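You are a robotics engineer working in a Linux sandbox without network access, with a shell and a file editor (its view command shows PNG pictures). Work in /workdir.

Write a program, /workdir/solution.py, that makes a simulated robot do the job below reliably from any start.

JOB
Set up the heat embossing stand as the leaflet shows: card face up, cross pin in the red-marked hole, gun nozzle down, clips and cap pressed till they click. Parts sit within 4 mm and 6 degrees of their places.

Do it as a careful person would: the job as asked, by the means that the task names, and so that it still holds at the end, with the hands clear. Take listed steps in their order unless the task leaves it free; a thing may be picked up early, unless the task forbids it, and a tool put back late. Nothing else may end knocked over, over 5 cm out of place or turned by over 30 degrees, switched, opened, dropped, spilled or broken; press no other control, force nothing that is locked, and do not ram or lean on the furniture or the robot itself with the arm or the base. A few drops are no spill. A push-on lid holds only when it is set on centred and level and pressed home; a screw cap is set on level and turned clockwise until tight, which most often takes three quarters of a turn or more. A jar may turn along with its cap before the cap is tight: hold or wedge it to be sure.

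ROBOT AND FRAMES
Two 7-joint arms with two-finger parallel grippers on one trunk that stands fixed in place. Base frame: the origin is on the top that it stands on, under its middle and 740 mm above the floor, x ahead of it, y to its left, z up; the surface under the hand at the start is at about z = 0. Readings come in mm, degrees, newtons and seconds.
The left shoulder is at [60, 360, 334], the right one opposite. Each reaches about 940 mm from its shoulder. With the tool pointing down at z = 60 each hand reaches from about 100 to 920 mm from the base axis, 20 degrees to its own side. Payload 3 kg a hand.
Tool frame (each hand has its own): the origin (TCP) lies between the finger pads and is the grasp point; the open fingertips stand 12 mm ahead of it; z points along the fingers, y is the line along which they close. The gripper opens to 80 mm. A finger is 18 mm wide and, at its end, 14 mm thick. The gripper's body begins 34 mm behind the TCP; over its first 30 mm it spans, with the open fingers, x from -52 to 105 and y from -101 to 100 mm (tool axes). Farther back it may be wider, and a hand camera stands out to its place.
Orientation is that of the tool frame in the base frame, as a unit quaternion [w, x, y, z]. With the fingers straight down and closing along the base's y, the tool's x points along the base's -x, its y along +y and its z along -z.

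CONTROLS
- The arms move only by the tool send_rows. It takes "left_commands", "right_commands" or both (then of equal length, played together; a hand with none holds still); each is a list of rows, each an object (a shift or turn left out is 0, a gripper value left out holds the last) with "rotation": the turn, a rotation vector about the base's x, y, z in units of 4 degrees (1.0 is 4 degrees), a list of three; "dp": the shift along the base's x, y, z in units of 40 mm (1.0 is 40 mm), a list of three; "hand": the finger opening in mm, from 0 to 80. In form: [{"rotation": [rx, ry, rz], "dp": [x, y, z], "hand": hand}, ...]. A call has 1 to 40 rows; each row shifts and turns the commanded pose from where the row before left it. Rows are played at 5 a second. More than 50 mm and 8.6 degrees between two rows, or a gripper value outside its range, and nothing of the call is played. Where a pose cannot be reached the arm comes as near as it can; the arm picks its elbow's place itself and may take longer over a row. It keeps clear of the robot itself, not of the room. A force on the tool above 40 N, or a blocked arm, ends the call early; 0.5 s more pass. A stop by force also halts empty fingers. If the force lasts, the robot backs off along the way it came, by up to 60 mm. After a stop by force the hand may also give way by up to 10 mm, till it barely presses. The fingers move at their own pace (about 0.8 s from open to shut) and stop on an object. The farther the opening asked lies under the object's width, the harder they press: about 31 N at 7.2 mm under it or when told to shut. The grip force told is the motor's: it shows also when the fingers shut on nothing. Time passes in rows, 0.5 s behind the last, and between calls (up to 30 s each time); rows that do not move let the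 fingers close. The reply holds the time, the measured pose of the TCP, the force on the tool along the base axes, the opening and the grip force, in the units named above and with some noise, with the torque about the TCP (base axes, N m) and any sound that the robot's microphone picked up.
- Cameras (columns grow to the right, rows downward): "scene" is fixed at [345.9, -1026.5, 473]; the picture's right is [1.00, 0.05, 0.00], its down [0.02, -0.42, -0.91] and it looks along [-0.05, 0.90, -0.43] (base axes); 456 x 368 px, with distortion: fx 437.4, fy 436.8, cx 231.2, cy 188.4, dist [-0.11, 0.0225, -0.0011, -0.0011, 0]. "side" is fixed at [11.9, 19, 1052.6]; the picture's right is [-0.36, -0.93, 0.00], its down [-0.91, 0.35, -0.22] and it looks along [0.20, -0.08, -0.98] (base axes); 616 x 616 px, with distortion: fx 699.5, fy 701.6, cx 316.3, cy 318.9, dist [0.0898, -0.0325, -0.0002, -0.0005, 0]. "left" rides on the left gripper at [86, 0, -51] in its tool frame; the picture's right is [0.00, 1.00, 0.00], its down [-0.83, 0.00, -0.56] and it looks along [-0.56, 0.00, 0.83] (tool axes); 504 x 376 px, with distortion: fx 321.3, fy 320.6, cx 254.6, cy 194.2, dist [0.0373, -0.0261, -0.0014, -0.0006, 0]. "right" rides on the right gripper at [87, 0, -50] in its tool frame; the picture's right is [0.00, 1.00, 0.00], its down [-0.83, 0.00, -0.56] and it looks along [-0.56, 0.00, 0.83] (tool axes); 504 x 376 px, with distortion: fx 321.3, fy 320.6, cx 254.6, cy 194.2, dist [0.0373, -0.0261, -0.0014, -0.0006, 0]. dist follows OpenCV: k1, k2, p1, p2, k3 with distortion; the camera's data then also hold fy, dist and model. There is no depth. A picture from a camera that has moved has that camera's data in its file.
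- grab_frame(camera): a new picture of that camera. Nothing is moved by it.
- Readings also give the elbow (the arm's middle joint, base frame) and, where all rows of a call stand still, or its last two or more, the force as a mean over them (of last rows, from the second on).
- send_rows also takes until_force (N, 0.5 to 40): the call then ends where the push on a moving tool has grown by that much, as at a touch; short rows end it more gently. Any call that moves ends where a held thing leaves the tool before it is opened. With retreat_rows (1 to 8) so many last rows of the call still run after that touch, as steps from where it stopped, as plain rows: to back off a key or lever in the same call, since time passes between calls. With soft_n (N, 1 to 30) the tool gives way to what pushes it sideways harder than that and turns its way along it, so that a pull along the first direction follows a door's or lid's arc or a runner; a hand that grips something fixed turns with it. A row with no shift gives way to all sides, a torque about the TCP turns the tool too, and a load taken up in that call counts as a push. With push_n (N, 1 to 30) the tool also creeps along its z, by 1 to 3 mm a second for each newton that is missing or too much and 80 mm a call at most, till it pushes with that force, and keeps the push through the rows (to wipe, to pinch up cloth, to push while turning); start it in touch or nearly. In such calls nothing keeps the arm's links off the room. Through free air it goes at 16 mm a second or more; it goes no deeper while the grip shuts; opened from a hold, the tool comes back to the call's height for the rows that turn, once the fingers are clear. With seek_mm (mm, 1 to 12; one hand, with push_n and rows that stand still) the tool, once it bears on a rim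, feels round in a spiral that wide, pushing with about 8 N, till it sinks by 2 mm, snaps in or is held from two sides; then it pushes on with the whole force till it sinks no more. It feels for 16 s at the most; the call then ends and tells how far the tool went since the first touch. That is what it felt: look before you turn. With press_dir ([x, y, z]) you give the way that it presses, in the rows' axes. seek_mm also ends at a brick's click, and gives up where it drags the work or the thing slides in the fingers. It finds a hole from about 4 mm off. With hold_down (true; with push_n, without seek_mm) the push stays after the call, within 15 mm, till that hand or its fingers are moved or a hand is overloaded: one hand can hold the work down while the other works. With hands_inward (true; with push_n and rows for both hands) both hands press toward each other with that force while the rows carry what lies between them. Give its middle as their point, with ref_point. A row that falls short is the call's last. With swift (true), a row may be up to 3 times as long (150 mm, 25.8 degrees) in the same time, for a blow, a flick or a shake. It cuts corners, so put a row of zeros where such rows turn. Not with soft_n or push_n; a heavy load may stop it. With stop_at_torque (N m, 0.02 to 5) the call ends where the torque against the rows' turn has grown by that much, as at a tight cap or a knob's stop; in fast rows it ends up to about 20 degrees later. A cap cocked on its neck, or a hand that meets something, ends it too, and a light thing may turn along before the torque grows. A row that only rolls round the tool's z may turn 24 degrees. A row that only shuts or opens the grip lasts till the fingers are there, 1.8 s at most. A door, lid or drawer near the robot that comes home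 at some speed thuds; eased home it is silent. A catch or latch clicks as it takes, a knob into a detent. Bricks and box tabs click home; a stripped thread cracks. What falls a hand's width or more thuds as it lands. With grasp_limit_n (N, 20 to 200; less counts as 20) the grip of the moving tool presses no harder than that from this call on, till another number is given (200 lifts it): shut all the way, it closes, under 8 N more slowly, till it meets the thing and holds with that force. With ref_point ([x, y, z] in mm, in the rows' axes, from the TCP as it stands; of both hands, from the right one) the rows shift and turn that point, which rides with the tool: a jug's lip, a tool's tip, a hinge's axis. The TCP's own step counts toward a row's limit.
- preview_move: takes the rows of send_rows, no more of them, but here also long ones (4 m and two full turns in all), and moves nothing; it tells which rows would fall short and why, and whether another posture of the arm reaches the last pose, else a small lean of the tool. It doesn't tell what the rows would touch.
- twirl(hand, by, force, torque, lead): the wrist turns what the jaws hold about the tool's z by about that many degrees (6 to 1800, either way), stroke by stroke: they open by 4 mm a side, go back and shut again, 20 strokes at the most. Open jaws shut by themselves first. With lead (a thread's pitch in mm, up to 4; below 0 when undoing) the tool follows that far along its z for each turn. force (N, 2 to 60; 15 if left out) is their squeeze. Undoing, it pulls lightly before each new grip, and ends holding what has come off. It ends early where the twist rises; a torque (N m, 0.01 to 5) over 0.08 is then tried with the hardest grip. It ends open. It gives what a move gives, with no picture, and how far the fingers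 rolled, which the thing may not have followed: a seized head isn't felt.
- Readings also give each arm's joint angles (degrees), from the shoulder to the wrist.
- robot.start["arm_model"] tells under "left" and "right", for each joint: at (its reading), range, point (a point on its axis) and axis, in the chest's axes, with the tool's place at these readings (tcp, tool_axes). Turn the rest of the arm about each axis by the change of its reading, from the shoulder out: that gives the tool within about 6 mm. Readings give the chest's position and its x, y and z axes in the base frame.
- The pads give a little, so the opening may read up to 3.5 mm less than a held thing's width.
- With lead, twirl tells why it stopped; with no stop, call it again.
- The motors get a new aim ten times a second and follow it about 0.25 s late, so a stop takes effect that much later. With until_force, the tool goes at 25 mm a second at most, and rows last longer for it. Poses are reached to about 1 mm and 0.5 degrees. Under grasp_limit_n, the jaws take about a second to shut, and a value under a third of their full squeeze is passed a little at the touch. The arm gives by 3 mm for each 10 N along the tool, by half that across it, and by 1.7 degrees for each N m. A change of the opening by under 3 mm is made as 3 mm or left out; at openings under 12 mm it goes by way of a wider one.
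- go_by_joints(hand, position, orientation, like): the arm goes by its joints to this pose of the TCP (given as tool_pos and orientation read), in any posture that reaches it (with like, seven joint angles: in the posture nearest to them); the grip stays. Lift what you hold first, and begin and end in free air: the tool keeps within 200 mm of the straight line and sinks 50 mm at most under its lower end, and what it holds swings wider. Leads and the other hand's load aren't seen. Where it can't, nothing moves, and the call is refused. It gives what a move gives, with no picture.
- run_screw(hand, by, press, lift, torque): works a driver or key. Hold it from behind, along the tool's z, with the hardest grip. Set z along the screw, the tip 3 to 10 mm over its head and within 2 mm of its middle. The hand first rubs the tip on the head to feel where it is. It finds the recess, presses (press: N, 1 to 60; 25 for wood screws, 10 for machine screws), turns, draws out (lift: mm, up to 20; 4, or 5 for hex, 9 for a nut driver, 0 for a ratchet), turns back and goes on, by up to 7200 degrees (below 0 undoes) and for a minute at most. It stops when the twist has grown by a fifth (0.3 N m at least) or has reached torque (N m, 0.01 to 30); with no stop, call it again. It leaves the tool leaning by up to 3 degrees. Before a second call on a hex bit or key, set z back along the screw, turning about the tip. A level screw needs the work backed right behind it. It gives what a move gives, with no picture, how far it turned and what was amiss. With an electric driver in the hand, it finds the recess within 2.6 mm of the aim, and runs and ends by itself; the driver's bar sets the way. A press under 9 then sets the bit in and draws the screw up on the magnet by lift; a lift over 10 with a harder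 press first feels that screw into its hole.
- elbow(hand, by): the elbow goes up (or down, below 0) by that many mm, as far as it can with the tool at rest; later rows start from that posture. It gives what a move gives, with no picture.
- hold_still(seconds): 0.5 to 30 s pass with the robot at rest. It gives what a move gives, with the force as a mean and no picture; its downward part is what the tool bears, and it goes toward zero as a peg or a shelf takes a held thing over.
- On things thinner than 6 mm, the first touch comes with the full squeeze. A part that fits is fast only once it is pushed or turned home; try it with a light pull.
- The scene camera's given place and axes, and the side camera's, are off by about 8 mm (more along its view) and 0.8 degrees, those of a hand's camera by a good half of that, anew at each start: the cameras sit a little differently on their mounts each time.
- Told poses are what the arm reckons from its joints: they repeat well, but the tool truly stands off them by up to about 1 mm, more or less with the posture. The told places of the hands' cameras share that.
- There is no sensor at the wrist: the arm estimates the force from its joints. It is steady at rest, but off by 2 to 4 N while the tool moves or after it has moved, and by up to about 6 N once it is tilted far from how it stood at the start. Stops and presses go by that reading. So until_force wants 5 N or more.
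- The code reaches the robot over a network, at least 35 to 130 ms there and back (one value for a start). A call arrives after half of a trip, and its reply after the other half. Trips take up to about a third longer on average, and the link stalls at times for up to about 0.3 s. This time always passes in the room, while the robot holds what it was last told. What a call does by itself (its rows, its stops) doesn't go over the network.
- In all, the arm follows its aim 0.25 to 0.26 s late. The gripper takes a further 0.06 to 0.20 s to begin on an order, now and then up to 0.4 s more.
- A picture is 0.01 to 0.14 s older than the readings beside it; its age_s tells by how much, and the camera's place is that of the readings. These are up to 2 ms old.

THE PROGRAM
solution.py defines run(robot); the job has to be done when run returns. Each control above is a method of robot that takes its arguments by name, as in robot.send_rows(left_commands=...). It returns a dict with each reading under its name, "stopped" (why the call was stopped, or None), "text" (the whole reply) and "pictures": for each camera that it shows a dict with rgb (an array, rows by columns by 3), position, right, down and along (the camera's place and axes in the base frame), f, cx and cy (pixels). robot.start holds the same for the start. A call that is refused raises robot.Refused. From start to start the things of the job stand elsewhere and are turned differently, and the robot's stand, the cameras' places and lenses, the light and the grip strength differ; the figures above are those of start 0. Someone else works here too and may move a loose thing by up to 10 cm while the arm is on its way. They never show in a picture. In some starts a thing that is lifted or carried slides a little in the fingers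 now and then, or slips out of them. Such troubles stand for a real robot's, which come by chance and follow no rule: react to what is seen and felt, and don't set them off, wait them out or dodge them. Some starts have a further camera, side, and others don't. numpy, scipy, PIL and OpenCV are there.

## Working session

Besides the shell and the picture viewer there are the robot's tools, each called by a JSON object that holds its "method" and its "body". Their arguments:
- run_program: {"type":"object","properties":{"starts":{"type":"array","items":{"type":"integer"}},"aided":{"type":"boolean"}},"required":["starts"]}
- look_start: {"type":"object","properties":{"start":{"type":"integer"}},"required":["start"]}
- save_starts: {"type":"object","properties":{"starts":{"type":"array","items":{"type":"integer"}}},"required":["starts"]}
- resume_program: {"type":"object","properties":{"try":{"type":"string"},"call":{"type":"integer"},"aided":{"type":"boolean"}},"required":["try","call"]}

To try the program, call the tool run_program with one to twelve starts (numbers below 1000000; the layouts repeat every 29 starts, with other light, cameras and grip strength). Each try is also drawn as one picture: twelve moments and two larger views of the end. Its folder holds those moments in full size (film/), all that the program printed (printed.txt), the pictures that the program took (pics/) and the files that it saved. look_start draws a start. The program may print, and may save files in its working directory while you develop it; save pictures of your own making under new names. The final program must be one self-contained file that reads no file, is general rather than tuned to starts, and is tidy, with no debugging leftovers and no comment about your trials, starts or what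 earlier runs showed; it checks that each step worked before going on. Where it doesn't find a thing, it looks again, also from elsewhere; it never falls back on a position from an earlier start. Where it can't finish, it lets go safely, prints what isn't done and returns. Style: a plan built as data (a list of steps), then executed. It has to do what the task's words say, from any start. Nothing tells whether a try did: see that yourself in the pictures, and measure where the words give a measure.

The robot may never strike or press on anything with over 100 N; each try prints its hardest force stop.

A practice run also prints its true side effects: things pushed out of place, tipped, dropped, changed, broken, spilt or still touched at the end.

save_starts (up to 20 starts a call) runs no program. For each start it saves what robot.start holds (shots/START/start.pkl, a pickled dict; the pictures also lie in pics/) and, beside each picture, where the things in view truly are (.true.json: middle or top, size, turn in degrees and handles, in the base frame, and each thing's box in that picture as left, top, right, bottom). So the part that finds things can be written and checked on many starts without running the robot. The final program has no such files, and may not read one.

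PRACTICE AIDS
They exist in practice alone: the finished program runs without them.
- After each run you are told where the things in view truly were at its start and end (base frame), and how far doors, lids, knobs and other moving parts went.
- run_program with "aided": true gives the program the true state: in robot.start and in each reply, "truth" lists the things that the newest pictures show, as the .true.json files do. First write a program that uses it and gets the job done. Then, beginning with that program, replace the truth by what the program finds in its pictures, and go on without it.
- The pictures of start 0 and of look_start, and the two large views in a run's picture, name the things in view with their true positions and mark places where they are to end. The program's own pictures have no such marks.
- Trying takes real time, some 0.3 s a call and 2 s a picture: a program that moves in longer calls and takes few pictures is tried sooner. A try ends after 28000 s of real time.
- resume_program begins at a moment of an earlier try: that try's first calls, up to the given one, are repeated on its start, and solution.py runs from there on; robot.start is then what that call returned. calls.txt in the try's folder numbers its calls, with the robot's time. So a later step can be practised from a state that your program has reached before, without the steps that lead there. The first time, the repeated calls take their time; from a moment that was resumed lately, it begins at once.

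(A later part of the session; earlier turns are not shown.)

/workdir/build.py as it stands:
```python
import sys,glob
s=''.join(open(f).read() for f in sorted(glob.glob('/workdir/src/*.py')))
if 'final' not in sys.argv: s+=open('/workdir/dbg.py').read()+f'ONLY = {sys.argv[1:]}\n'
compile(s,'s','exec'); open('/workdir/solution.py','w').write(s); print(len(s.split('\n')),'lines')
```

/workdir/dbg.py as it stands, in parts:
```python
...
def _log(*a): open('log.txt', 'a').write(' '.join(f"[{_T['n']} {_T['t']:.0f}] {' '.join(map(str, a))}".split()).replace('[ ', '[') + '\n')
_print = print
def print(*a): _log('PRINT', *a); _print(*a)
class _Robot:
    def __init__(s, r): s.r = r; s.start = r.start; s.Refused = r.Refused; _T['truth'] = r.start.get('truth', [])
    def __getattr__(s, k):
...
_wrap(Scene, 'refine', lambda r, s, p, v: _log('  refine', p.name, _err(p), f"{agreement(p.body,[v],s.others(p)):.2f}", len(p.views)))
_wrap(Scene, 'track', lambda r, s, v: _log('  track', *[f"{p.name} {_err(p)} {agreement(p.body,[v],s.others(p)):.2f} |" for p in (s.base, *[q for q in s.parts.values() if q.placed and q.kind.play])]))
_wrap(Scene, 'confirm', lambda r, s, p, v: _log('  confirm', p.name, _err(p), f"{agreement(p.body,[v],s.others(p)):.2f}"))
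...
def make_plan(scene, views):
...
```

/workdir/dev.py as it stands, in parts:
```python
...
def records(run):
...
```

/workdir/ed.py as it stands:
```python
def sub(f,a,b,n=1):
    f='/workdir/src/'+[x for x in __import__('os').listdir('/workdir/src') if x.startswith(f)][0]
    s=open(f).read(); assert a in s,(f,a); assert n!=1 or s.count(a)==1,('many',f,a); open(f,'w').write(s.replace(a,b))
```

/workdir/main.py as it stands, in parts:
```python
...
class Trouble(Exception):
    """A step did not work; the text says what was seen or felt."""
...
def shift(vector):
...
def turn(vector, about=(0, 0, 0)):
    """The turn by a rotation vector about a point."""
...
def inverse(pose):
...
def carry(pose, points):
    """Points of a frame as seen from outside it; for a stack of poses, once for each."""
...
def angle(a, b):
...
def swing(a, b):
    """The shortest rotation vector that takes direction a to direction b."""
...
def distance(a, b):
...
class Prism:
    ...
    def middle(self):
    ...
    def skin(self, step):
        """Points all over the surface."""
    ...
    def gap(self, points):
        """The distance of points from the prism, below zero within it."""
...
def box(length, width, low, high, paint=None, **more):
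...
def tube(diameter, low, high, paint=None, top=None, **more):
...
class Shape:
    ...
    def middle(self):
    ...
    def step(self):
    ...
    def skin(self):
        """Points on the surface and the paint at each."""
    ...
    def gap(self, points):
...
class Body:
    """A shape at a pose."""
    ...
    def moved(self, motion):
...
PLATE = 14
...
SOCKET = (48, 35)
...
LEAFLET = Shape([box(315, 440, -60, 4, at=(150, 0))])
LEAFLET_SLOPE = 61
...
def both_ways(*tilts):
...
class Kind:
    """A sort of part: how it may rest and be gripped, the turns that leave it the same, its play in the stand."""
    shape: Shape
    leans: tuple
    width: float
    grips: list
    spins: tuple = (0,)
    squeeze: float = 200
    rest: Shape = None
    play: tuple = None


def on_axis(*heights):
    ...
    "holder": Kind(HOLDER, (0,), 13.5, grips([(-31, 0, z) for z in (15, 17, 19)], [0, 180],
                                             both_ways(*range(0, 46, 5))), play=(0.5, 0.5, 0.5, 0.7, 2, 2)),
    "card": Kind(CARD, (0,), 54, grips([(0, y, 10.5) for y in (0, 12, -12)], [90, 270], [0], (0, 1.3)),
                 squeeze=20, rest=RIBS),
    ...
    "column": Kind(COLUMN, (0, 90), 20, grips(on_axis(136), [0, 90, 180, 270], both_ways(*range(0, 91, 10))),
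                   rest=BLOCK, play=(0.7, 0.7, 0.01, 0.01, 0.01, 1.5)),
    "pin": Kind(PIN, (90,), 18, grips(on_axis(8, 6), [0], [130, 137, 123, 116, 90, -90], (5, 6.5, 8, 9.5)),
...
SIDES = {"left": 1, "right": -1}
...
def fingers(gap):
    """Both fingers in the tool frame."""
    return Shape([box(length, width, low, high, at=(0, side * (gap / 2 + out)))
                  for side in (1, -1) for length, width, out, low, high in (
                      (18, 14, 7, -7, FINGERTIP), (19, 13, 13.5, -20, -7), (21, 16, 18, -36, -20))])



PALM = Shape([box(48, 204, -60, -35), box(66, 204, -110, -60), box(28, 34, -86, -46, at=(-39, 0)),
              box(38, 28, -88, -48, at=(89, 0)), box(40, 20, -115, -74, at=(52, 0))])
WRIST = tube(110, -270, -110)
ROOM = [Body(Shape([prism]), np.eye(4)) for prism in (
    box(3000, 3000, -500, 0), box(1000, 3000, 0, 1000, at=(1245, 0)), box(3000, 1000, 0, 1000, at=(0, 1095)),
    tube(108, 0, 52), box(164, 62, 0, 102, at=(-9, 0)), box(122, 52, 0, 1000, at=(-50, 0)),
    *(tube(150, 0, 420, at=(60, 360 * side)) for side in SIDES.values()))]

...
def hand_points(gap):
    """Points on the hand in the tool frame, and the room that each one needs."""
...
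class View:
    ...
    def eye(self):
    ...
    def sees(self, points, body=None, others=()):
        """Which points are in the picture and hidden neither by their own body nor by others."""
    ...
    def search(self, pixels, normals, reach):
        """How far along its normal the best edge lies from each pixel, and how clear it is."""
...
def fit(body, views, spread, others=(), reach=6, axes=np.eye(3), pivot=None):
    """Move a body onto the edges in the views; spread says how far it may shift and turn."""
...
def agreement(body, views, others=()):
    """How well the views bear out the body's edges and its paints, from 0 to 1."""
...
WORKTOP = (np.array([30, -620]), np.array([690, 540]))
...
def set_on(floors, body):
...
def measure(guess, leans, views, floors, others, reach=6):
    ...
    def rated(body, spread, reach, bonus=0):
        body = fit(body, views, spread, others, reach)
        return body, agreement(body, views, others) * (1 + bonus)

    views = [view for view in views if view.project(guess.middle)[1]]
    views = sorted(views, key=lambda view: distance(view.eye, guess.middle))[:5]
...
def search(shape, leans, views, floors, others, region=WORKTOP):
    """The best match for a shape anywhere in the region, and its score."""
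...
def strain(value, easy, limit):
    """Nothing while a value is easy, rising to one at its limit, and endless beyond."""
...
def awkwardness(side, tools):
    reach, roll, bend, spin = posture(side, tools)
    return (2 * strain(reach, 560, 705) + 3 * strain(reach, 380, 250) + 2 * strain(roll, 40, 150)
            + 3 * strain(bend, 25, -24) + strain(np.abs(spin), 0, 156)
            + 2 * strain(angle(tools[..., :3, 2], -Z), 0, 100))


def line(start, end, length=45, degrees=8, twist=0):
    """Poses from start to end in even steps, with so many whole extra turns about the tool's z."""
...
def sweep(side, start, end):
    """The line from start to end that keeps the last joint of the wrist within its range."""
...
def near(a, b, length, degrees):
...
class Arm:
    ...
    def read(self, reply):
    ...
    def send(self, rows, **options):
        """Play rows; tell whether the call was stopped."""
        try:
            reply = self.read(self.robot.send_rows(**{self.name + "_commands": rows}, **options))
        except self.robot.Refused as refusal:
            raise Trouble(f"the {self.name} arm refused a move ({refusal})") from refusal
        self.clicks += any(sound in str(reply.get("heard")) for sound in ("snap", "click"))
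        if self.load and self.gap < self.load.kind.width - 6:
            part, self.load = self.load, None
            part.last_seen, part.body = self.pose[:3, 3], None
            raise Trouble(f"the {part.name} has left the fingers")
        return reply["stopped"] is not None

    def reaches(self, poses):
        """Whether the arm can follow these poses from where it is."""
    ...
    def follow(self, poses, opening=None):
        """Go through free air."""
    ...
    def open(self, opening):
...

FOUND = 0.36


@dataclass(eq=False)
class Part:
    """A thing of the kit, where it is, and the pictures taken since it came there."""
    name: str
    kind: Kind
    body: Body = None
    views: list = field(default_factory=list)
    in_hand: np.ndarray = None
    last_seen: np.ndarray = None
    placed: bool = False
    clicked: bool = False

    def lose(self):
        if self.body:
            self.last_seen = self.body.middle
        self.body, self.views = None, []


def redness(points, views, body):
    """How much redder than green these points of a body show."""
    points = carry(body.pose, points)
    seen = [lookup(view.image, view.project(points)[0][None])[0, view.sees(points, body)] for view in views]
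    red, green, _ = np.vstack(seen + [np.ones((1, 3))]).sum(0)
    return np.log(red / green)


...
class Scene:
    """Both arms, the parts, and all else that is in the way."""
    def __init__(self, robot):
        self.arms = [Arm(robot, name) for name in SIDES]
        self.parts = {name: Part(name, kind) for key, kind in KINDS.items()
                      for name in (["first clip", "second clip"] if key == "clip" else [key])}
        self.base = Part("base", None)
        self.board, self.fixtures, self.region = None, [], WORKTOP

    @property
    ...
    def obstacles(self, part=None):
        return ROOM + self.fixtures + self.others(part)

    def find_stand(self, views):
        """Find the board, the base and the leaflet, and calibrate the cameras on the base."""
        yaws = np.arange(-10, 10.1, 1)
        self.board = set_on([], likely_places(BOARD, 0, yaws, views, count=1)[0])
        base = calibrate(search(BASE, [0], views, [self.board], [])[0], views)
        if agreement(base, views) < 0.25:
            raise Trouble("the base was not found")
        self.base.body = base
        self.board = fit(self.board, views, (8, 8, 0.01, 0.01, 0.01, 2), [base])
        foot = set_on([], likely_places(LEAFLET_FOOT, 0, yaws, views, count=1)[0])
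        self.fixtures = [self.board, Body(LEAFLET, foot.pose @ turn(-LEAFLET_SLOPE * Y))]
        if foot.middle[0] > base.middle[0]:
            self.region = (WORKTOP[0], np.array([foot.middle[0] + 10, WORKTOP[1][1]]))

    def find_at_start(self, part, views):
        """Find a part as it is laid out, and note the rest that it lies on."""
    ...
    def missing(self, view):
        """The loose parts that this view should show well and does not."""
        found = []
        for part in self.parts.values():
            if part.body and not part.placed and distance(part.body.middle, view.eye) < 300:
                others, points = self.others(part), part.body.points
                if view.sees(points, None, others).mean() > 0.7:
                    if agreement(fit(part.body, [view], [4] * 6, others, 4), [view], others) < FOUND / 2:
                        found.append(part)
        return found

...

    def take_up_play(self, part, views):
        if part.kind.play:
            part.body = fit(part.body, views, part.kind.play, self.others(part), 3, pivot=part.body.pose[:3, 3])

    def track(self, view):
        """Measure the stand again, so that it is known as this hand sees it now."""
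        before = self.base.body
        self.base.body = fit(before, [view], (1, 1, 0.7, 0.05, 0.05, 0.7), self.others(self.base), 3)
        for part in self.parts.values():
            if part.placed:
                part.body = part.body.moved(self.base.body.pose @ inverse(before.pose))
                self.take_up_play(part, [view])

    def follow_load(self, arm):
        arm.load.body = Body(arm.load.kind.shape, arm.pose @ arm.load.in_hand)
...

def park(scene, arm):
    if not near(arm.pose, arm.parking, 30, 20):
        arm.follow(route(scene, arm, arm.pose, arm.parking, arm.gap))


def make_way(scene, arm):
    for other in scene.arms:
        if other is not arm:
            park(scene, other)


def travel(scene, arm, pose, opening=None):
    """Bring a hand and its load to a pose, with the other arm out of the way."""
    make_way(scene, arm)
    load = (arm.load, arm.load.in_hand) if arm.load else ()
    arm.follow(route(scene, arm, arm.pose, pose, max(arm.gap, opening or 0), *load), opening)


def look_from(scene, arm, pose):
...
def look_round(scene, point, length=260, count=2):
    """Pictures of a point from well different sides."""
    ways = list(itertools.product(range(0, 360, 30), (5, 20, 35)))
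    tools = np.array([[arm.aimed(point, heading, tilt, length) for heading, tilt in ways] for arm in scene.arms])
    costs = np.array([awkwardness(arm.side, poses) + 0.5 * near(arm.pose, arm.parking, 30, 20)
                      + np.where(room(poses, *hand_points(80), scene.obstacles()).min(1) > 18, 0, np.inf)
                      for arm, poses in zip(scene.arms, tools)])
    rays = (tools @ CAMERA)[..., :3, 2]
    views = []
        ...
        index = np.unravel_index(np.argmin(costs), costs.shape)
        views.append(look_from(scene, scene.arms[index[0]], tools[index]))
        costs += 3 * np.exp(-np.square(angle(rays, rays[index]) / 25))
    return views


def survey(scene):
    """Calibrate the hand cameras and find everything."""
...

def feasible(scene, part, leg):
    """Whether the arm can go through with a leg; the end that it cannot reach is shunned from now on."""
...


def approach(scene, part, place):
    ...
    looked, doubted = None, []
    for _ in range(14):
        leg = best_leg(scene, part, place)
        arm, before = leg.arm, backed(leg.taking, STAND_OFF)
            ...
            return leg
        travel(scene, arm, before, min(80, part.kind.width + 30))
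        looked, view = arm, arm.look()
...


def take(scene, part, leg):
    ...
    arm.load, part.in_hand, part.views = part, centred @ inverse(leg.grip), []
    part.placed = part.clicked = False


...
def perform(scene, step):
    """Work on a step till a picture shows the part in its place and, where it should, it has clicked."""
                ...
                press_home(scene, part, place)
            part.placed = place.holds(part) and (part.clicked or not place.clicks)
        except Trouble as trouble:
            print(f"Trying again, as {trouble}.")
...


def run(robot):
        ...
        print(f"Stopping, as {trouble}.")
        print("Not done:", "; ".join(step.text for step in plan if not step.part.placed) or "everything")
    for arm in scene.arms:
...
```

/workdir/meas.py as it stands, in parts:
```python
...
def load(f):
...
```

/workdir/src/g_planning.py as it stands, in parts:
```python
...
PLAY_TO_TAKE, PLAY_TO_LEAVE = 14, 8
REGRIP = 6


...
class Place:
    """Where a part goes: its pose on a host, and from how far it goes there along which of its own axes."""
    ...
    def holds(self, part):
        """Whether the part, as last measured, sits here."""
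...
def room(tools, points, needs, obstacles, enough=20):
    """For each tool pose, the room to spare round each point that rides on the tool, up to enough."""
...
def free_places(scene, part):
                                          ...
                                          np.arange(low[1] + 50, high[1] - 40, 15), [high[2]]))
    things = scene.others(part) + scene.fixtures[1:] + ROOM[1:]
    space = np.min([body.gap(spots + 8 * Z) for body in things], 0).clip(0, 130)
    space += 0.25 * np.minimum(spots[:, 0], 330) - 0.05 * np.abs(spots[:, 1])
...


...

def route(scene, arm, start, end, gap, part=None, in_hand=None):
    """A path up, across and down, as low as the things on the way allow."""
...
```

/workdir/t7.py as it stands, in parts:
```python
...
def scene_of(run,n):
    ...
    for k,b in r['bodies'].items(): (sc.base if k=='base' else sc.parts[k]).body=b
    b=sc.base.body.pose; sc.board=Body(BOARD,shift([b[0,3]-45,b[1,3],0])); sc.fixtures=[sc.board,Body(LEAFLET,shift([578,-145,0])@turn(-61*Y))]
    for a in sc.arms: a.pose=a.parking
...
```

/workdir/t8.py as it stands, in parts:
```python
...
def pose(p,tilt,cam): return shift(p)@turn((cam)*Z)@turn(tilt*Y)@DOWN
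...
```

```bash
cd /workdir && cat > t9.py <<'E'
from dev import *
D=pickle.load(open(glob.glob('runs/021_start1/**/pv.pkl',recursive=True)[0],'rb'))
pts,needs=hand_points(80)
import itertools
for key,g in itertools.groupby(D,key=lambda r:(r['centre'],r['d'],r['z'])):
    s=''
    for r in g:
        if r['row'] is None: s+='   -    '; continue
        if r['row']<=r['nlead']: s+=' lead'+r['why'][-3:]; continue
        p=r['poses'][r['row']-1]; P=carry(p,pts)
        rad=distance(p[:2,3],np.array(r['centre']))
        if r['centre'][0]: gap=(distance(P[:,:2],np.array(r['centre']))).min()
        else: gap=min(b.gap(P).min() for b in ROOM[3:6])
        s+=f" {rad:3.0f}/{gap:3.0f}{'A' if 'other arm' in r['why'] else 'B' if 'body' in r['why'] else '?'}"[0:9]
    print(key,s)
print(set(r['why'] for r in D))
E
python3 t9.py
```

```text
((60, -360), 15, 40)  164/ 86B 196/ 91B 196/ 91B 156/ 79B 204/100B 204/100B 212/130A 196/ 91B 196/ 91B 164/ 86B 148/ 93B 196/ 86B leadhed 164/ 88B 140/ 90B 204/ 95B 196/ 44B 140/ 92B 204/ 95B 220/ 63B 292/172A leadhed 124/ 94B
((60, -360), 15, 200)  148/ 73A 172/ 67A 156/ 51A 156/ 79A 156/ 53A 180/ 76A 220/138A 148/ 43A 156/ 51A 140/ 66A 140/ 85A 236/121A leadhed 124/ 48A 156/104A 164/ 56A 220/ 65A 100/ 61A 164/ 56A 228/ 71A 292/172A leadhed   -    
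((60, -360), 45, 40)  156/101B 164/ 86B 196/ 91B 196/ 91B 164/ 86B 204/100B 204/100B 172/ 93B 196/ 91B 196/ 91B 172/ 93B 196/ 44B 212/103B 148/ 97B 172/ 96B 188/ 93B 212/100B 132/102B 188/ 93B 196/ 86A 220/ 63B 204/ 95B 140/ 92B
((60, -360), 45, 200)  148/ 93A 180/100A 196/ 91A 156/ 51A 148/ 73A 148/ 46A 212/107A 196/115A 188/ 83A 180/ 75A 148/ 73A 220/ 65A 172/ 64A 164/111A 140/ 64A 188/ 93A 220/107A 100/ 70A 188/ 93A 220/108A 212/ 55A 172/ 64A 100/ 61A
((60, -360), 70, 40)  156/102A 156/101A 172/ 87B 196/ 92B 196/ 93B 164/ 93B 204/ 97B 204/104B 172/ 87B 196/ 92B 196/ 93B 236/ 75A 204/ 91B 180/ 91B 164/ 86B 148/ 91B 204/ 90B 124/ 94B 148/ 91B 284/169B 236/ 77A 212/ 99B 180/ 91B
((60, -360), 70, 200)  180/125A 180/125A 204/117A 228/123A 180/ 77A 180/107A 180/ 73B 188/ 89A 220/132A 220/115A 212/108A 260/ 99A 228/114A 156/ 70A 188/110A 172/111A 228/114A 116/ 86A 140/ 84A 228/114A 260/101A 228/114A 124/ 43A
((0, 0), 0, 40)  100/-25B 124/-26B 100/-25B   -     124/-14B   -     140/-12B 124/-26B 100/-25B   -       -     132/-27B 100/-19B   -     100/-19B 132/-27B 124/-26B 100/-19B 132/-27B 164/-31B 132/-27B 100/-19B   -    
((0, 0), 0, 200)    -      92/-21B   -       -      92/-26B   -     100/ -8B  84/-26B   -       -       -      84/-25B   -       -       -      84/-25B  84/-26B   -      84/-25B 116/-26B 180/ 52B   -       -    
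((0, 0), 35, 40)   84/-16B  92/-15B 132/-22B 108/-27B   -     132/-14B 100/-14B 140/ 16B 124/-27B 116/-27B   -     100/-30B 132/-30B   -       -     leader) 108/-26B   -     124/-12B 108/-26B 180/ -2B 132/-30B   -    
((0, 0), 35, 200)    -       -      84/-24B   -       -     108/-16B 108/ 15B 116/  8B  84/-24B   -       -       -       -       -     268/175? leader) leadody 276/197? leader) leader) 164/ 13B   -       -    
{None, 'the arm would meet the other arm', 'the arm is stretched', 'joint 4, 7 at its end (1 is at the shoulder)', 'joint 4 at its end (1 is at the shoulder)', 'joint 2, 4 at its end (1 is at the shoulder)', "the arm would meet the robot's body"}
```

```bash
cd /workdir && cat > t10.py <<'E'
from dev import *
def truth(s):
    T={}
    for f in glob.glob(f'shots/{s}/pics/*.true.json'):
        j=json.load(open(f)); j=j if isinstance(j,list) else [v for v in j.values() if isinstance(v,list)][0]
        for t in j:
            if 'centre' in t: T[t['name'],tuple(t['centre'])]=t
    return list(T.values())
if __name__=='__main__':
  for s in range(29):
    o=''
    for t in truth(s):
        c=np.array(t['centre']); d=min(distance(c[:2],np.array([60,360])),distance(c[:2],np.array([60,-360])))
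        if d<215 or c[0]<150: o+=f" | {t['name']} {c.round()} d={d:.0f} tilt {t.get('tilt')}"
    print(s,o)
E
python3 t10.py; sed -n 86,104p runs/020_start0/log.txt | cut -c1-170
```

```text
0  | copper powder pot [ 193. -287.   28.] d=152 tilt 0 | silver powder pot [ 134. -129.   17.] d=243 tilt 88 | red clip [183. 196.  16.] d=205 tilt 32
1 
2  | red clip [208. 236.  14.] d=193 tilt 20
3 
4  | red clip [239. 286.  18.] d=194 tilt 0
5  | gold powder pot [ 132. -139.   17.] d=232 tilt 88 | copper powder pot [145.   4.  19.] d=366 tilt 0 | red clip [164. 255.  16.] d=148 tilt 33 | red clip [239. 346.  16.] d=180 tilt 30 | column cap [ 89. 135.   8.] d=227 tilt 0
6  | red clip [175. 185.   9.] d=209 tilt 0 | red clip [167. 269.   9.] d=140 tilt 0 | column cap [136.  56.   8.] d=313 tilt 0
7 
8 
9  | silver powder pot [ 201. -264.   23.] d=171 tilt 18
10  | red clip [242. 254.  18.] d=211 tilt 0
11 
12  | copper powder pot [ 182. -308.   17.] d=133 tilt 88
13  | red clip [272. 342.  18.] d=213 tilt 0 | column cap [125. 116.   8.] d=253 tilt 0
14 
15  | gold powder pot [140.   6.  19.] d=363 tilt 0 | red clip [170. 197.   9.] d=197 tilt 0
16  | copper powder pot [ 199. -206.   19.] d=207 tilt 0 | red clip [227. 275.  18.] d=187 tilt 0
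17  | red clip [222. 331.  18.] d=165 tilt 0
18  | red clip [171. 237.   9.] d=166 tilt 0
19  | copper powder pot [134. -74.  17.] d=295 tilt 88 | silver powder pot [ 132. -198.   17.] d=177 tilt 88
20  | red clip [215. 262.  18.] d=183 tilt 0 | red clip [117. 164.   9.] d=204 tilt 0 | column cap [102.  79.   8.] d=284 tilt 0
21 
22  | gold powder pot [126. -38.  17.] d=329 tilt 88 | copper powder pot [ 128. -159.   19.] d=212 tilt 0 | red clip [184. 329.  18.] d=128 tilt 0
23  | red clip [171. 211.   9.] d=186 tilt 0 | red clip [258. 298.  15.] d=207 tilt 26 | column cap [120.  49.   8.] d=317 tilt 0
24  | silver powder pot [146. -78.  19.] d=295 tilt 0 | red clip [117. 205.   9.] d=165 tilt 0 | red clip [164. 280.  16.] d=131 tilt 29
25  | red clip [168. 200.   9.] d=193 tilt 0
26  | silver powder pot [ 126. -117.   17.] d=252 tilt 88 | red clip [230. 270.  18.] d=192 tilt 0 | red clip [115. 173.   9.] d=195 tilt 0
27  | copper powder pot [ 147. -153.   19.] d=225 tilt 0 | red clip [176. 257.  18.] d=155 tilt 0 | column cap [113. 121.   8.] d=245 tilt 0
28  | red clip [171. 231.  18.] d=170 tilt 0 | red clip [ 82. 147.   9.] d=214 tilt 0 | column cap [ 199. -269.   17.] d=166 tilt 0
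[167 251] leg copper pot left [194. -288. 40.] tilt 24 cam 40 -> [381. -287. 54.] tilt 24 cam 160 0.5s
[172 259] refine copper pot e[0.8 -1.1 -0.2] lean 0.0/0 0.74 14
[172 259] leg copper pot left [194. -288. 40.] tilt 24 cam 40 -> [381. -287. 54.] tilt 24 cam 160 0.5s
[179 268] shut 33.9 [39. 52. 38. 107. -14. 22. -64.] [550. 29. 27. -83.]
[182 274] load copper pot e[0.8 -1. -0.3] lean 1.7/1 0.40
[182 274] track base e[0.6 -1. -0.3] lean 0.0/0 yaw -0.0/-90 0.78 |
[184 276] settle [-0.2 -0.3 0.1] [82. 47. -20. 98. -18. 20. 67.] [583. 26. 23. 62.]
[185 278] feel touch [-0.1 -0.5 8.6] F [0.6, 0.6, 1.0] gap 33.9
[186 283] wiggle [380.8 -287.2 58.8] [-1.0, 0.3, 0.4]
[187 284] short 0.5
[191 289] track base e[0.6 -1. -0.4] lean 0.0/0 yaw 0.2/-90 0.81 |
[191 289] refine copper pot e[-0.7 -1.3 0.8] lean 0.0/0 0.78 1
[191 289] confirm copper pot e[-0.4 -1.4 0.7] lean 0.6/0 0.79
[191 289] leg silver pot left [122. -130. 16.] tilt 4 cam -2 -> [458. 104. 26.] tilt 4 cam 180 STAGE 1.0s
[196 297] refine silver pot e[0.4 -1.2 -0.2] lean 88.0/88 0.76 13
[196 297] leg silver pot left [122. -130. 17.] tilt 4 cam -2 -> [458. 104. 26.] tilt 4 cam 180 STAGE 1.1s
[202 306] shut 32.8 [62. 30. 16. 134. -39. 19. -68.] [416. 6. 15. -95.]
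[205 314] load silver pot e[1. -1.1 0.6] lean 88.0/88 0.85
[208 317] settle [-0. 0. 0.2] [28. 23. 4. 139. 1. 22. 31.] [405. 3. 23. 31.]
```

```bash
cd /workdir && cat > p1.py <<'E'
from ed import sub
# shapes
sub('b', '''    play: tuple = None
''', '''    play: tuple = None
    sags: tuple = (0,)
''')
sub('b', '''both_ways(*range(0, 46, 5))), play=(0.5, 0.5, 0.5, 0.7, 2, 2)),''', '''both_ways(*range(0, 46, 5))),
                   play=(0.5, 0.5, 0.5, 0.7, 1, 2), sags=(1.5, 0, 3)),''')
sub('b', '''play=(0.7, 0.7, 0.01, 0.01, 0.01, 1.5)),''', '''play=(0.6, 0.6, 0.01, 0.01, 0.01, 1.5), sags=(0, 0.6, 1.2, 1.8, 2.4)),''')
sub('b', '''ROOM = [Body(Shape([prism]), np.eye(4)) for prism in (
    box(3000, 3000, -500, 0), box(1000, 3000, 0, 1000, at=(1245, 0)), box(3000, 1000, 0, 1000, at=(0, 1095)),
    tube(108, 0, 52), box(164, 62, 0, 102, at=(-9, 0)), box(122, 52, 0, 1000, at=(-50, 0)),
    *(tube(150, 0, 420, at=(60, 360 * side)) for side in SIDES.values()))]''',
'''TABLE, *ROOM = [Body(Shape([prism]), np.eye(4)) for prism in (
    box(3000, 3000, -500, 0), box(1000, 3000, 0, 1000, at=(1245, 0)), box(3000, 1000, 0, 1000, at=(0, 1095)),
    tube(108, 0, 52), box(164, 62, 0, 102, at=(-9, 0)), box(122, 52, 0, 1000, at=(-50, 0)),
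    *(tube(176, 0, 420, at=(60, 360 * side)) for side in SIDES.values()))]''')
sub('b', '''prisms''', '''prisms''', 0) if 0 else None
sub('b', '''(21, 16, 18, -36, -20))])



PALM''', '''(21, 16, 18, -36, -20))])


PALM''')
# finding
sub('d', '''        body = fit(body, views, spread, others, reach)
        return body,''', '''        body = fit(body, views, spread, others, reach)
        if set_on(floors, body).middle[2] > body.middle[2] + 0.5:
            body = fit(set_on(floors, body), views, (6, 6, 0.01, 0.01, 0.01, 5), others, 4)
        return body,''')
# arm
sub('e', '''    return (2 * strain(reach, 560, 705)''', '''    clearance = distance(carry(tools, -110 * Z)[..., :2], np.array([60, -360 * side]))
    return (2 * strain(clearance, 280, 140) + 2 * strain(reach, 560, 705)''')
sub('e', '''2 * strain(reach, 560, 705) + 3 * strain(reach, 380, 250) + 2 * strain(roll, 40, 150)
            + 3 * strain(bend, 25, -24) + strain(np.abs(spin), 0, 156)
''', '''2 * strain(reach, 560, 705) + 3 * strain(reach, 380, 250)
            + 2 * strain(roll, 40, 150) + 3 * strain(bend, 25, -24) + strain(np.abs(spin), 0, 156)
''')
sub('e', '''            part.last_seen, part.body = self.pose[:3, 3], None
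''', '''            part.last_seen, part.body = self.pose[:3, 3], None
''')
# scene
sub('f', '''    placed: bool = False
    clicked: bool = False
''', '''    place: "Place" = None
    clicked: bool = False
    sag: float = 0
''')
sub('f', '''np.vstack(seen + [np.ones((1, 3))])''', '''np.vstack(seen + [[135, 100, 100]])''')
sub('f', '''"""How much redder than green these points of a body show."""''', '''"""How much redder than green these points of a body show; unseen ones count as faintly red."""''')
sub('f', '''        self.board, self.fixtures, self.region = None, [], WORKTOP
''', '''        self.board, self.fixtures, self.walls, self.region = None, [TABLE], list(ROOM), WORKTOP
        self.base_height = None
''')
sub('f', '''        return ROOM + self.fixtures + self.others(part)''', '''        return self.walls + self.fixtures + self.others(part)''')
sub('f', '''        self.base.body = base
''', '''        self.base.body, self.base_height = base, base.pose[2, 3]
''')
sub('f', '''        self.fixtures = [self.board, Body(LEAFLET, foot.pose @ turn(-LEAFLET_SLOPE * Y))]
''', '''        self.fixtures.append(self.board)
        self.walls.append(Body(LEAFLET, foot.pose @ turn(-LEAFLET_SLOPE * Y)))
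''')
sub('f', '''if part.body and not part.placed and''', '''if part.body and not part.place and''')
sub('f', '''    def take_up_play(self, part, views):
        if part.kind.play:
            part.body = fit(part.body, views, part.kind.play, self.others(part), 3, pivot=part.body.pose[:3, 3])

    def track(self, view):
        """Measure the stand again, so that it is known as this hand sees it now."""
        before = self.base.body
        self.base.body = fit(before, [view], (1, 1, 0.7, 0.05, 0.05, 0.7), self.others(self.base), 3)
        for part in self.parts.values():
            if part.placed:
                part.body = part.body.moved(self.base.body.pose @ inverse(before.pose))
                self.take_up_play(part, [view])
''', '''    def displace(self, part, body):
        """Give a part a new pose; what is placed on it goes along."""
        motion, part.body = body.pose @ inverse(part.body.pose), body
        for guest in self.parts.values():
            if guest.place and guest.place.host is part:
                self.displace(guest, guest.body.moved(motion))

    def take_up_play(self, part, views):
        """Measure how a placed part sits within its play, and how far it sags toward the holder's ring."""
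        kind, others = part.kind, self.others(part)
        seats = {sag: Body(kind.shape, part.place.goal @ turn(-sag * Y, 15 * Z)) for sag in kind.sags}
        fits = {sag: fit(seat, views, kind.play, others, 2, pivot=seat.pose[:3, 3]) for sag, seat in seats.items()}
        part.sag = max(fits, key=lambda sag: agreement(fits[sag], views, others) - STEADY * abs(sag - part.sag))
        self.displace(part, fits[part.sag])

    def track(self, view):
        """Measure the stand again, so that it is known as this hand sees it now."""
        base = self.base.body.moved(shift((self.base_height - self.base.body.pose[2, 3]) * Z))
        self.displace(self.base, fit(base, [view], (1, 1, 0.7, 0.05, 0.05, 0.7), self.others(self.base), 3))
        for part in (self.parts["column"], self.parts["holder"]):
            if part.place:
                self.take_up_play(part, [view])
''')
sub('f', '''FOUND = 0.36
''', '''FOUND = 0.36
STEADY = 0.06
''')
# planning
sub('g', '''    things = scene.others(part) + scene.fixtures[1:] + ROOM[1:]
''', '''    things = [body for body in scene.obstacles(part) if body not in (TABLE, scene.board)]
''')
s=open('/workdir/src/g_planning.py').read()
i=s.index('def route(')
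s=s[:i]+'''def upright(tool):
    return turn(swing(tool[:3, 2], -Z), tool[:3, 3]) @ tool


def through(poses, length=45):
    return [pose for a, b in zip(poses, poses[1:]) for pose in line(a, b, length)]


def crossing(side, start, end, pull, erect):
    """Poses from start to end, pulled toward the middle of the worktop and with the hand erect if asked."""
    poses = sweep(side, start, end)
    if erect:
        poses = line(start, upright(start)) + sweep(side, upright(start), upright(end)) + line(upright(end), end)
    shares = pull * np.sin(np.pi * np.arange(1, len(poses) + 1) / len(poses))
    return [shift(share * (MIDDLE - carry(pose, -110 * Z)[0]) * X) @ pose for share, pose in zip(shares, poses)]


def routes(scene, arm, start, end, gap, part=None, in_hand=None):
    """Paths up, across and down, each as low as the things on the way allow, the straighter ones first."""
    hand = points, needs = hand_points(round(gap))
    if part:
        load = carry(in_hand, part.kind.shape.skin[0])
        points, needs = np.vstack([points, load]), np.r_[needs, [3] * len(load)]
    obstacles, things = scene.obstacles(part), scene.fixtures + scene.others(part)
    direct = line(start, end, 8, 3)
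    if len(direct) < 4 and room(direct, points, needs, obstacles).min() >= 0:
        yield line(start, end)
    least = min(0, room([start, end], *hand, obstacles).min()) - 1.5
    for erect, pull in itertools.product((False, True), (0, 0.5, 1)):
        for height in np.arange(min(start[2, 3], end[2, 3]), 500, 20):
            up, over = (shift(max(height - pose[2, 3], 0) * Z) @ pose for pose in (start, end))
            across = [up] + crossing(arm.side, up, over, pull, erect)
            if room(across, points, needs, things).min() < HEADROOM:
                continue
            probes = through(across, 16)
            if (room(probes, points, needs, things).min() >= HEADROOM
                    and room(probes, points, needs, scene.walls).min() >= least):
                if room(line(start, up, 8) + line(over, end, 8), *hand, obstacles).min() >= least:
                    yield through([start] + across + [end])
                break


'''
open('/workdir/src/g_planning.py','w').write(s)
sub('g','''REGRIP = 6
''','''HEADROOM = 14
MIDDLE = 370
REGRIP = 6
''')
# skills
sub('h','''def park(scene, arm):
    if not near(arm.pose, arm.parking, 30, 20):
        arm.follow(route(scene, arm, arm.pose, arm.parking, arm.gap))
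''','''def go(scene, arm, pose, opening=None):
    """Bring a hand and its load to a pose by the first route that the arm can follow."""
    load = (arm.load, arm.load.in_hand) if arm.load else ()
    for path in routes(scene, arm, arm.pose, pose, max(arm.gap, opening or 0), *load):
        if arm.reaches(path):
            return arm.follow(path, opening)
    raise Trouble(f"the {arm.name} hand has no free path")


def park(scene, arm):
    if not near(arm.pose, arm.parking, 30, 20):
        go(scene, arm, arm.parking)
''')
sub('h','''    load = (arm.load, arm.load.in_hand) if arm.load else ()
    arm.follow(route(scene, arm, arm.pose, pose, max(arm.gap, opening or 0), *load), opening)
''','''    go(scene, arm, pose, opening)
''')
sub('h','''    """Bring a hand and its load to a pose, with the other arm out of the way."""
''','''    """Go to a pose with the other arm out of the way."""
''')
sub('h','''        views.append(look_from(scene, scene.arms[index[0]], tools[index]))
        costs += 3 * np.exp(-np.square(angle(rays, rays[index]) / 25))
''','''        costs[index] = np.inf
        with suppress(Trouble):
            views.append(look_from(scene, scene.arms[index[0]], tools[index]))
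            costs += 3 * np.exp(-np.square(angle(rays, rays[index]) / 25))
''')
sub('a','''import itertools
''','''import itertools
from contextlib import suppress
''')
sub('h','''    make_way(scene, arm)
    path = route(scene, arm, arm.pose, before, 80) + line(before, leg.taking)
    if not arm.reaches(path):
        arm.shunned.append(leg.taking)
        return False
    path += route(scene, arm, leg.taking, hover, part.kind.width, part, inverse(leg.grip)) + line(hover, leg.leaving)
    if not arm.reaches(path):
        arm.shunned.append(leg.leaving)
        return False
    return True
''','''    make_way(scene, arm)
    path = []
    for ways, end in ((routes(scene, arm, arm.pose, before, opening_for(part)), leg.taking),
                      (routes(scene, arm, leg.taking, hover, part.kind.width, part, inverse(leg.grip)), leg.leaving)):
        path = next(filter(arm.reaches, (path + way + line(way[-1], end) for way in ways)), None)
        if not path:
            arm.shunned.append(end)
            return False
    return True
''')
sub('h','''def feasible(''','''def opening_for(part):
    return min(80, part.kind.width + 30)


def feasible(''')
sub('h','''    for _ in range(14):
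        leg = best_leg''','''    for _ in range(24):
        leg = best_leg''')
sub('h','''travel(scene, arm, before, min(80, part.kind.width + 30))''','''travel(scene, arm, before, opening_for(part))''')
sub('h','''    part.placed = part.clicked = False
''','''    part.place, part.clicked = None, False
''')
sub('i','''            part.placed = place.holds(part) and (part.clicked or not place.clicks)
''','''            if place.holds(part) and (part.clicked or not place.clicks):
                part.place = place
''')
sub('i','''        if part.placed:
            if part.kind.play:
                part.body = Body(part.kind.shape, place.goal)
                scene.take_up_play(part, part.views)
''','''        if part.place:
            if part.kind.play:
                scene.take_up_play(part, part.views)
''')
sub('i','''if not step.part.placed)''','''if not step.part.place)''')
E
python3 p1.py && sed -i 's/q.placed and/q.place and/' dbg.py && sed -i 's/sc.fixtures=\[sc.board,Body(LEAFLET,shift(\[578,-145,0\])@turn(-61\*Y))\]/sc.fixtures+=[sc.board]; sc.walls+=[Body(LEAFLET,shift([b[0,3]+148,b[1,3]-45,0])@turn(-61*Y))]; sc.base_height=b[2,3]/' t7.py && cat > t11.py <<'E'
from t7 import *
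"replay track on records"
for run in sys.argv[1:]:
    rec,view=records(run); sc=None; print(run); seen=set()
    rs=[r for r in rec if r['tag']=='track']
    for r in rs[:]:
        B=r['bodies']
        if distance(B['column'].pose[:2,3],carry(B['base'].pose,[48,35,0])[:2])>5 or B['column'].pose[2,3]>27: continue
        if sc is None:
            sc=scene_of(run,r['n']); sc.base_height=rs[0]['bodies']['base'].pose[2,3]; P=sc.parts
            P['column'].place=Place(sc.base,shift([*SOCKET,PLATE]))
        for k,b in B.items():
            if k!='base' and not P[k].place: P[k].body=b
        if not P['holder'].place and distance(B['holder'].pose[:3,3],carry(P['column'].body.pose,89.5*Z))<6: P['holder'].place=Place(P['column'],shift(89.5*Z))
        v=view(r['view']); t=time.time(); sc.track(v); t=time.time()-t
        if len([x for x in seen if x>0])>26: break
        seen.add(r['n']); s=f"{r['n']} {t:.2f}s "
        for k,nm in (('column','square column'),('holder','holder arm')):
            T=[x for x in r['truth'] if nm in x['name']]; p=P[k]
            if p.place and T: s+=f"| {k} sag {p.sag} lean {angle(p.body.pose[:3,2],Z):.1f}/{T[0]['tilt']} e{(p.body.middle-T[0]['centre']).round(1)} yaw {np.degrees(np.arctan2(p.body.pose[1,0],p.body.pose[0,0])):.1f}/{T[0]['yaw']+90:.0f} a{agreement(p.body,[v],sc.others(p)):.2f}"
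        print(' '.join(s.split()))
E
python3 t11.py 019_start1 020_start2 020_start3
```

```text
019_start1
60 0.27s | column sag 0 lean 0.1/0 e[ 0.5 -0.1 -1. ] yaw 0.1/0 a0.81
102 0.19s | column sag 0 lean 0.1/0 e[-1. -0.3 -0.4] yaw 0.9/0 a0.76
109 0.22s | column sag 0 lean 0.1/0 e[-1.3 -0.6 -0.4] yaw 0.2/0 a0.66
117 0.19s | column sag 0 lean 0.1/0 e[-1.3 -0.5 -0.5] yaw 0.4/0 a0.67
127 0.19s | column sag 0 lean 0.1/0 e[-1.3 -0.2 -0.6] yaw 0.6/0 a0.47
134 0.23s | column sag 0 lean 0.1/0 e[-1.2 0.1 -0.4] yaw 0.5/0 a0.65
142 0.26s | column sag 0 lean 0.1/0 e[-1.3 0.3 -0.6] yaw 0.4/0 a0.62
149 0.26s | column sag 0 lean 0.1/0 e[-1.3 -0.6 -0.4] yaw 0.4/0 a0.57
159 0.23s | column sag 0 lean 0.1/0 e[-1.3 -0.7 -0.5] yaw 0.5/0 a0.64
167 0.28s | column sag 0 lean 0.1/0 e[-1.2 -0.1 -0.6] yaw 0.1/0 a0.48
180 0.27s | column sag 0 lean 0.1/0 e[-1.7 -0. 0.2] yaw 0.1/0 a0.51
195 0.25s | column sag 0 lean 0.1/0 e[ 0.1 0.6 -1.5] yaw 0.3/0 a0.71
206 0.26s | column sag 0 lean 0.1/0 e[ 0.4 0.8 -1.3] yaw 0.5/1 a0.76
218 0.27s | column sag 0 lean 0.1/0 e[ 0.3 0.8 -1.3] yaw 0.4/1 a0.75
236 0.26s | column sag 0 lean 0.1/0 e[ 0.8 1. -1.3] yaw 0.2/1 a0.75
256 0.26s | column sag 0 lean 0.1/0 e[ 1.3 0.8 -1.2] yaw 0.1/1 a0.69
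275 0.27s | column sag 0 lean 0.1/0 e[ 0.6 0.9 -1.5] yaw 0.2/1 a0.75
284 0.37s | column sag 0 lean 0.1/0 e[ 0.5 0.9 -1.2] yaw 0.6/1 a0.72| holder sag 0 lean 1.6/2 e[-0.3 0.5 -1. ] yaw 1.4/1 a0.71
298 0.34s | column sag 0.6 lean 0.7/0 e[ 0.7 0.1 -0.9] yaw 0.3/1 a0.57| holder sag 0 lean 1.9/2 e[-0.6 -0. -0.9] yaw 1.4/1 a0.81
311 0.33s | column sag 0.6 lean 0.7/1 e[ 0.5 0.2 -0.7] yaw -0.5/1 a0.56| holder sag 0 lean 2.2/2 e[-0. 0.2 -1. ] yaw 1.1/1 a0.77
326 0.04s | column sag 0.6 lean 0.7/1 e[ 0.6 0.2 -0.8] yaw -0.1/1 a0.00| holder sag 0 lean 0.7/2 e[0.5 1.2 0.4] yaw -0.1/1 a0.00
333 0.34s | column sag 0 lean 0.1/2 e[ 2.1 -1.6 -0.9] yaw 0.1/0 a0.42| holder sag 0 lean 0.5/4 e[ 2. -2.5 1.4] yaw -0.0/0 a0.25
340 0.36s | column sag 2.4 lean 2.5/2 e[-0.3 -1.6 -0.7] yaw -0.2/0 a0.41| holder sag 0 lean 2.4/4 e[-1. -1.5 0.2] yaw -1.2/0 a0.49
340 0.36s | column sag 1.2 lean 1.3/2 e[ 0.5 -1.2 -0.5] yaw 0.1/0 a0.35| holder sag 0 lean 1.9/4 e[-0.5 -1. 0.5] yaw -0.9/0 a0.58
357 0.06s | column sag 1.2 lean 1.3/1 e[ 0.3 0.7 -0.8] yaw 0.2/0 a0.00| holder sag 0 lean 1.3/3 e[-0.1 0.5 0.9] yaw 0.2/0 a0.00
365 0.36s | column sag 1.8 lean 1.9/2 e[-0.2 0.5 -0.7] yaw 0.1/0 a0.40| holder sag 0 lean 2.3/4 e[-1. 0.5 0.1] yaw -0.1/0 a0.70
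020_start2
299 0.29s | column sag 0 lean 0.0/0 e[-0.8 -0. -0.8] yaw -0.1/0 a0.76
404 0.29s | column sag 0 lean 0.0/0 e[-0.9 0.2 -0.5] yaw -0.5/0 a0.69
413 0.30s | column sag 0 lean 0.0/0 e[-1. 0.3 -0.5] yaw -0.3/0 a0.73
428 0.30s | column sag 0 lean 0.0/0 e[ 0.1 -0.2 -0.9] yaw 0.1/0 a0.79
438 0.41s | column sag 0.6 lean 0.6/1 e[-0.4 -0.1 -0.7] yaw 0.4/0 a0.75| holder sag 0 lean 2.2/3 e[-0.3 0.2 -1.1] yaw -0.1/0 a0.72
020_start3
270 0.27s | column sag 0 lean 0.0/0 e[ 0.2 0.3 -0.3] yaw 0.0/0 a0.74
380 0.30s | column sag 0 lean 0.0/0 e[1. 0.2 0.1] yaw -0.4/0 a0.70
387 0.31s | column sag 0 lean 0.0/0 e[ 1.2 -0.6 -0.2] yaw 0.1/0 a0.60
402 0.30s | column sag 0 lean 0.0/0 e[-0.8 -0.7 -0.2] yaw 0.1/0 a0.75
409 0.42s | column sag 0.6 lean 0.6/1 e[-0.7 -0.8 -0.2] yaw 0.4/0 a0.72| holder sag 0 lean 2.5/3 e[-0.5 -0.5 0.1] yaw -0.2/0 a0.69
423 0.36s | column sag 1.2 lean 1.2/1 e[ 0.3 -1.3 -0.4] yaw -0.6/0 a0.59| holder sag 0 lean 2.8/3 e[-0.2 -0.8 -0.1] yaw -0.4/0 a0.81
430 0.38s | column sag 1.8 lean 1.8/2 e[ 1.2 -1.1 -0.4] yaw -0.0/0 a0.62| holder sag 0 lean 3.1/3 e[ 0.5 -1. -0.4] yaw -0.2/0 a0.81
438 0.38s | column sag 1.8 lean 1.8/2 e[ 1. 0.2 -0.3] yaw 0.1/0 a0.58| holder sag 0 lean 3.0/3 e[ 0.3 -0.8 -0.2] yaw -0.1/0 a0.81
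450 0.38s | column sag 1.8 lean 1.8/2 e[ 1.1 0.2 -0.4] yaw 0.2/0 a0.59| holder sag 0 lean 3.0/3 e[ 0.4 -0.8 -0.3] yaw -0.2/0 a0.81
457 0.37s | column sag 1.8 lean 1.8/2 e[ 1.3 0.2 -0.4] yaw 0.1/0 a0.61| holder sag 0 lean 3.0/3 e[ 0.6 -0.9 -0.3] yaw -0.1/0 a0.83
468 0.39s | column sag 1.8 lean 1.8/2 e[ 1.1 -0.1 -0.5] yaw -0.1/0 a0.60| holder sag 0 lean 3.1/3 e[ 0.3 -0.1 -0.4] yaw -0.2/0 a0.80
477 0.39s | column sag 1.8 lean 1.8/2 e[ 1.2 -0.2 -0.4] yaw -0.3/0 a0.59| holder sag 0 lean 3.0/3 e[ 0.4 -0.1 -0.3] yaw -0.2/0 a0.82
485 0.38s | column sag 1.8 lean 1.9/2 e[ 1.1 0. -0.4] yaw 0.1/0 a0.60| holder sag 0 lean 3.0/3 e[ 0.4 -0. -0.3] yaw -0.1/0 a0.80
493 0.37s | column sag 1.8 lean 1.9/2 e[ 1.2 -0. -0.5] yaw 0.1/0 a0.57| holder sag 0 lean 2.9/3 e[ 0.5 -0.2 -0.4] yaw -0.1/0 a0.82
501 0.38s | column sag 1.8 lean 1.9/2 e[ 1.2 0.1 -0.4] yaw 0.0/0 a0.62| holder sag 0 lean 3.0/3 e[ 0.4 0.1 -0.3] yaw -0.1/0 a0.81
508 0.38s | column sag 1.8 lean 1.9/2 e[ 1.2 0. -0.5] yaw -0.1/0 a0.59| holder sag 0 lean 3.0/3 e[ 0.5 -0. -0.4] yaw -0.1/0 a0.82
515 0.38s | column sag 1.8 lean 1.9/2 e[ 1.2 -0.2 -0.5] yaw 0.1/0 a0.62| holder sag 0 lean 3.1/3 e[ 0.4 -0.3 -0.5] yaw -0.1/0 a0.82
540 0.38s | column sag 1.8 lean 1.9/2 e[ 0.9 0.2 -0.4] yaw 0.2/0 a0.59| holder sag 0 lean 2.9/3 e[ 0.2 0.1 -0.2] yaw -0.1/0 a0.81
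547 0.36s | column sag 1.8 lean 1.9/2 e[ 1.1 -0.1 -0.5] yaw 0.4/0 a0.59| holder sag 0 lean 2.9/3 e[ 0.5 -0.3 -0.4] yaw -0.1/0 a0.80
556 0.36s | column sag 1.8 lean 1.9/2 e[ 1. -0.1 -0.4] yaw 0.2/0 a0.63| holder sag 0 lean 3.0/3 e[ 0.3 -0.1 -0.3] yaw -0.1/0 a0.80
563 0.37s | column sag 1.8 lean 1.9/2 e[ 1. 0.1 -0.4] yaw 0.2/0 a0.58| holder sag 0 lean 3.0/3 e[ 0.3 0. -0.4] yaw -0.1/0 a0.79
573 0.36s | column sag 1.8 lean 1.9/2 e[ 1. 0.1 -0.4] yaw 0.1/0 a0.59| holder sag 0 lean 3.0/3 e[ 0.2 -0.1 -0.3] yaw -0.1/0 a0.81
580 0.35s | column sag 1.8 lean 1.9/2 e[ 1. 0.2 -0.4] yaw 0.0/0 a0.64| holder sag 0 lean 3.0/3 e[ 0.2 0.1 -0.3] yaw -0.1/0 a0.79
590 0.38s | column sag 1.8 lean 1.9/2 e[ 1.1 0. -0.4] yaw 0.0/0 a0.56| holder sag 0 lean 3.0/3 e[ 0.4 0. -0.3] yaw -0.2/0 a0.81
599 0.37s | column sag 1.8 lean 1.9/2 e[ 1. 0.2 -0.4] yaw 0.3/0 a0.58| holder sag 0 lean 3.0/3 e[ 0.2 0.1 -0.3] yaw -0.1/0 a0.79
610 0.35s | column sag 1.8 lean 1.9/2 e[ 1. 0.2 -0.4] yaw 0.2/0 a0.55| holder sag 0 lean 3.0/3 e[ 0.2 0. -0.4] yaw -0.1/0 a0.81
617 0.36s | column sag 1.8 lean 1.9/2 e[ 1. -0.1 -0.4] yaw 0.1/0 a0.63| holder sag 0 lean 3.1/3 e[ 0.2 -0.2 -0.4] yaw -0.1/0 a0.79
```

```bash
cd /workdir && cat > p2.py <<'E'
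from ed import sub
sub('b', '''
                   play=(0.5, 0.5, 0.5, 0.7, 1, 2), sags=(1.5, 0, 3)),''', ''' play=(0.5, 0.5, 0.5, 0.7, 1.5, 2)),''')
sub('h', '''def relocate(scene, part):''', '''def inspect(scene):
    """Look the stand over from three sides; a part that is found to have left its place counts as loose again."""
    views = look_round(scene, scene.base.body.middle + 50 * Z, 340, 3)
    for part in scene.parts.values():
        others, body, place = scene.others(part), part.body, part.place
        showing = [view for view in views if view.sees(body.points, None, others).mean() > 0.5]
        if showing and agreement(fit(body, showing, [2] * 6, others, 3), showing, others) < FOUND / 2:
            with suppress(Trouble):
                relocate(scene, part)
            if not part.body:
                part.body = body
            elif not place.holds(part):
                print(f"The {part.name} has left its place.")
                part.place = None


def relocate(scene, part):''')
sub('i', '''def run(robot):
    scene, plan = Scene(robot), []
    try:
        plan = make_plan(scene, survey(scene))
        for step in plan:
            perform(scene, step)
        print("The stand is set up.")
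''', '''def execute(scene, plan):
    """Do the steps in their order, look the result over, and redo what has come undone."""
    for _ in range(3):
        for step in plan:
            if not step.part.place:
                perform(scene, step)
        inspect(scene)
        if all(step.part.place for step in plan):
            return
    raise Trouble("parts keep leaving their places")


def run(robot):
    scene, plan = Scene(robot), []
    try:
        plan = make_plan(scene, survey(scene))
        execute(scene, plan)
        print("The stand is set up.")
''')
sub('h', '''        scene.find_at_start(part, views)
    return views
''', '''        scene.find_at_start(part, views)
    for part in scene.parts.values():
        if not part.body:
            with suppress(Trouble):
                relocate(scene, part)
    return views
''')
sub('i', '''    hole = max(''', '''    if not column.body:
        raise Trouble("the column was not found")
    hole = max(''')
sub('h', '''    for part in scene.parts.values():
        others, body, place''', '''    for part in [part for part in scene.parts.values() if part.place]:
        others, body, place''')
E
python3 p2.py && cat >> dbg.py <<'E'
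_inspect = inspect
def inspect(scene):
    _log('inspect'); _inspect(scene)
    vs = _VIEWS[-3:]
    _log('FINAL', *[f"{p.name}:{agreement(fit(p.body, vs, [2]*6, scene.others(p), 3), vs, scene.others(p)):.2f}" for p in scene.parts.values() if p.body])
E
cat > res.py <<'E'
import sys,glob,re
"res.py run: short report"
for d in sorted(glob.glob(f'runs/{sys.argv[1]}_start*'),key=lambda d:int(d.split('start')[1])):
    try: L=open(d+'/log.txt').read().split('\n')
    except Exception: print(d,'no log'); continue
    print('==',d, 'legs',sum('shut' in l and 'PRINT' not in l for l in L),'wiggles',sum('wiggle' in l for l in L),'previews short',sum('preview_move' in l for l in L), 'stage',sum('STAGE' in l for l in L), L[-2])
    last=None; n=0
    for l in L:
        if re.search('PRINT|EXC|STOPPED|out of reach',l):
            k=l.split('] ',1)[-1]
            if k!=last and n<int(sys.argv[2] if len(sys.argv)>2 else 9): print('  ',l[:170]); n+=1
            last=k
E
python3 build.py && python3 t8.py >/dev/null
```

```text
1811 lines
```

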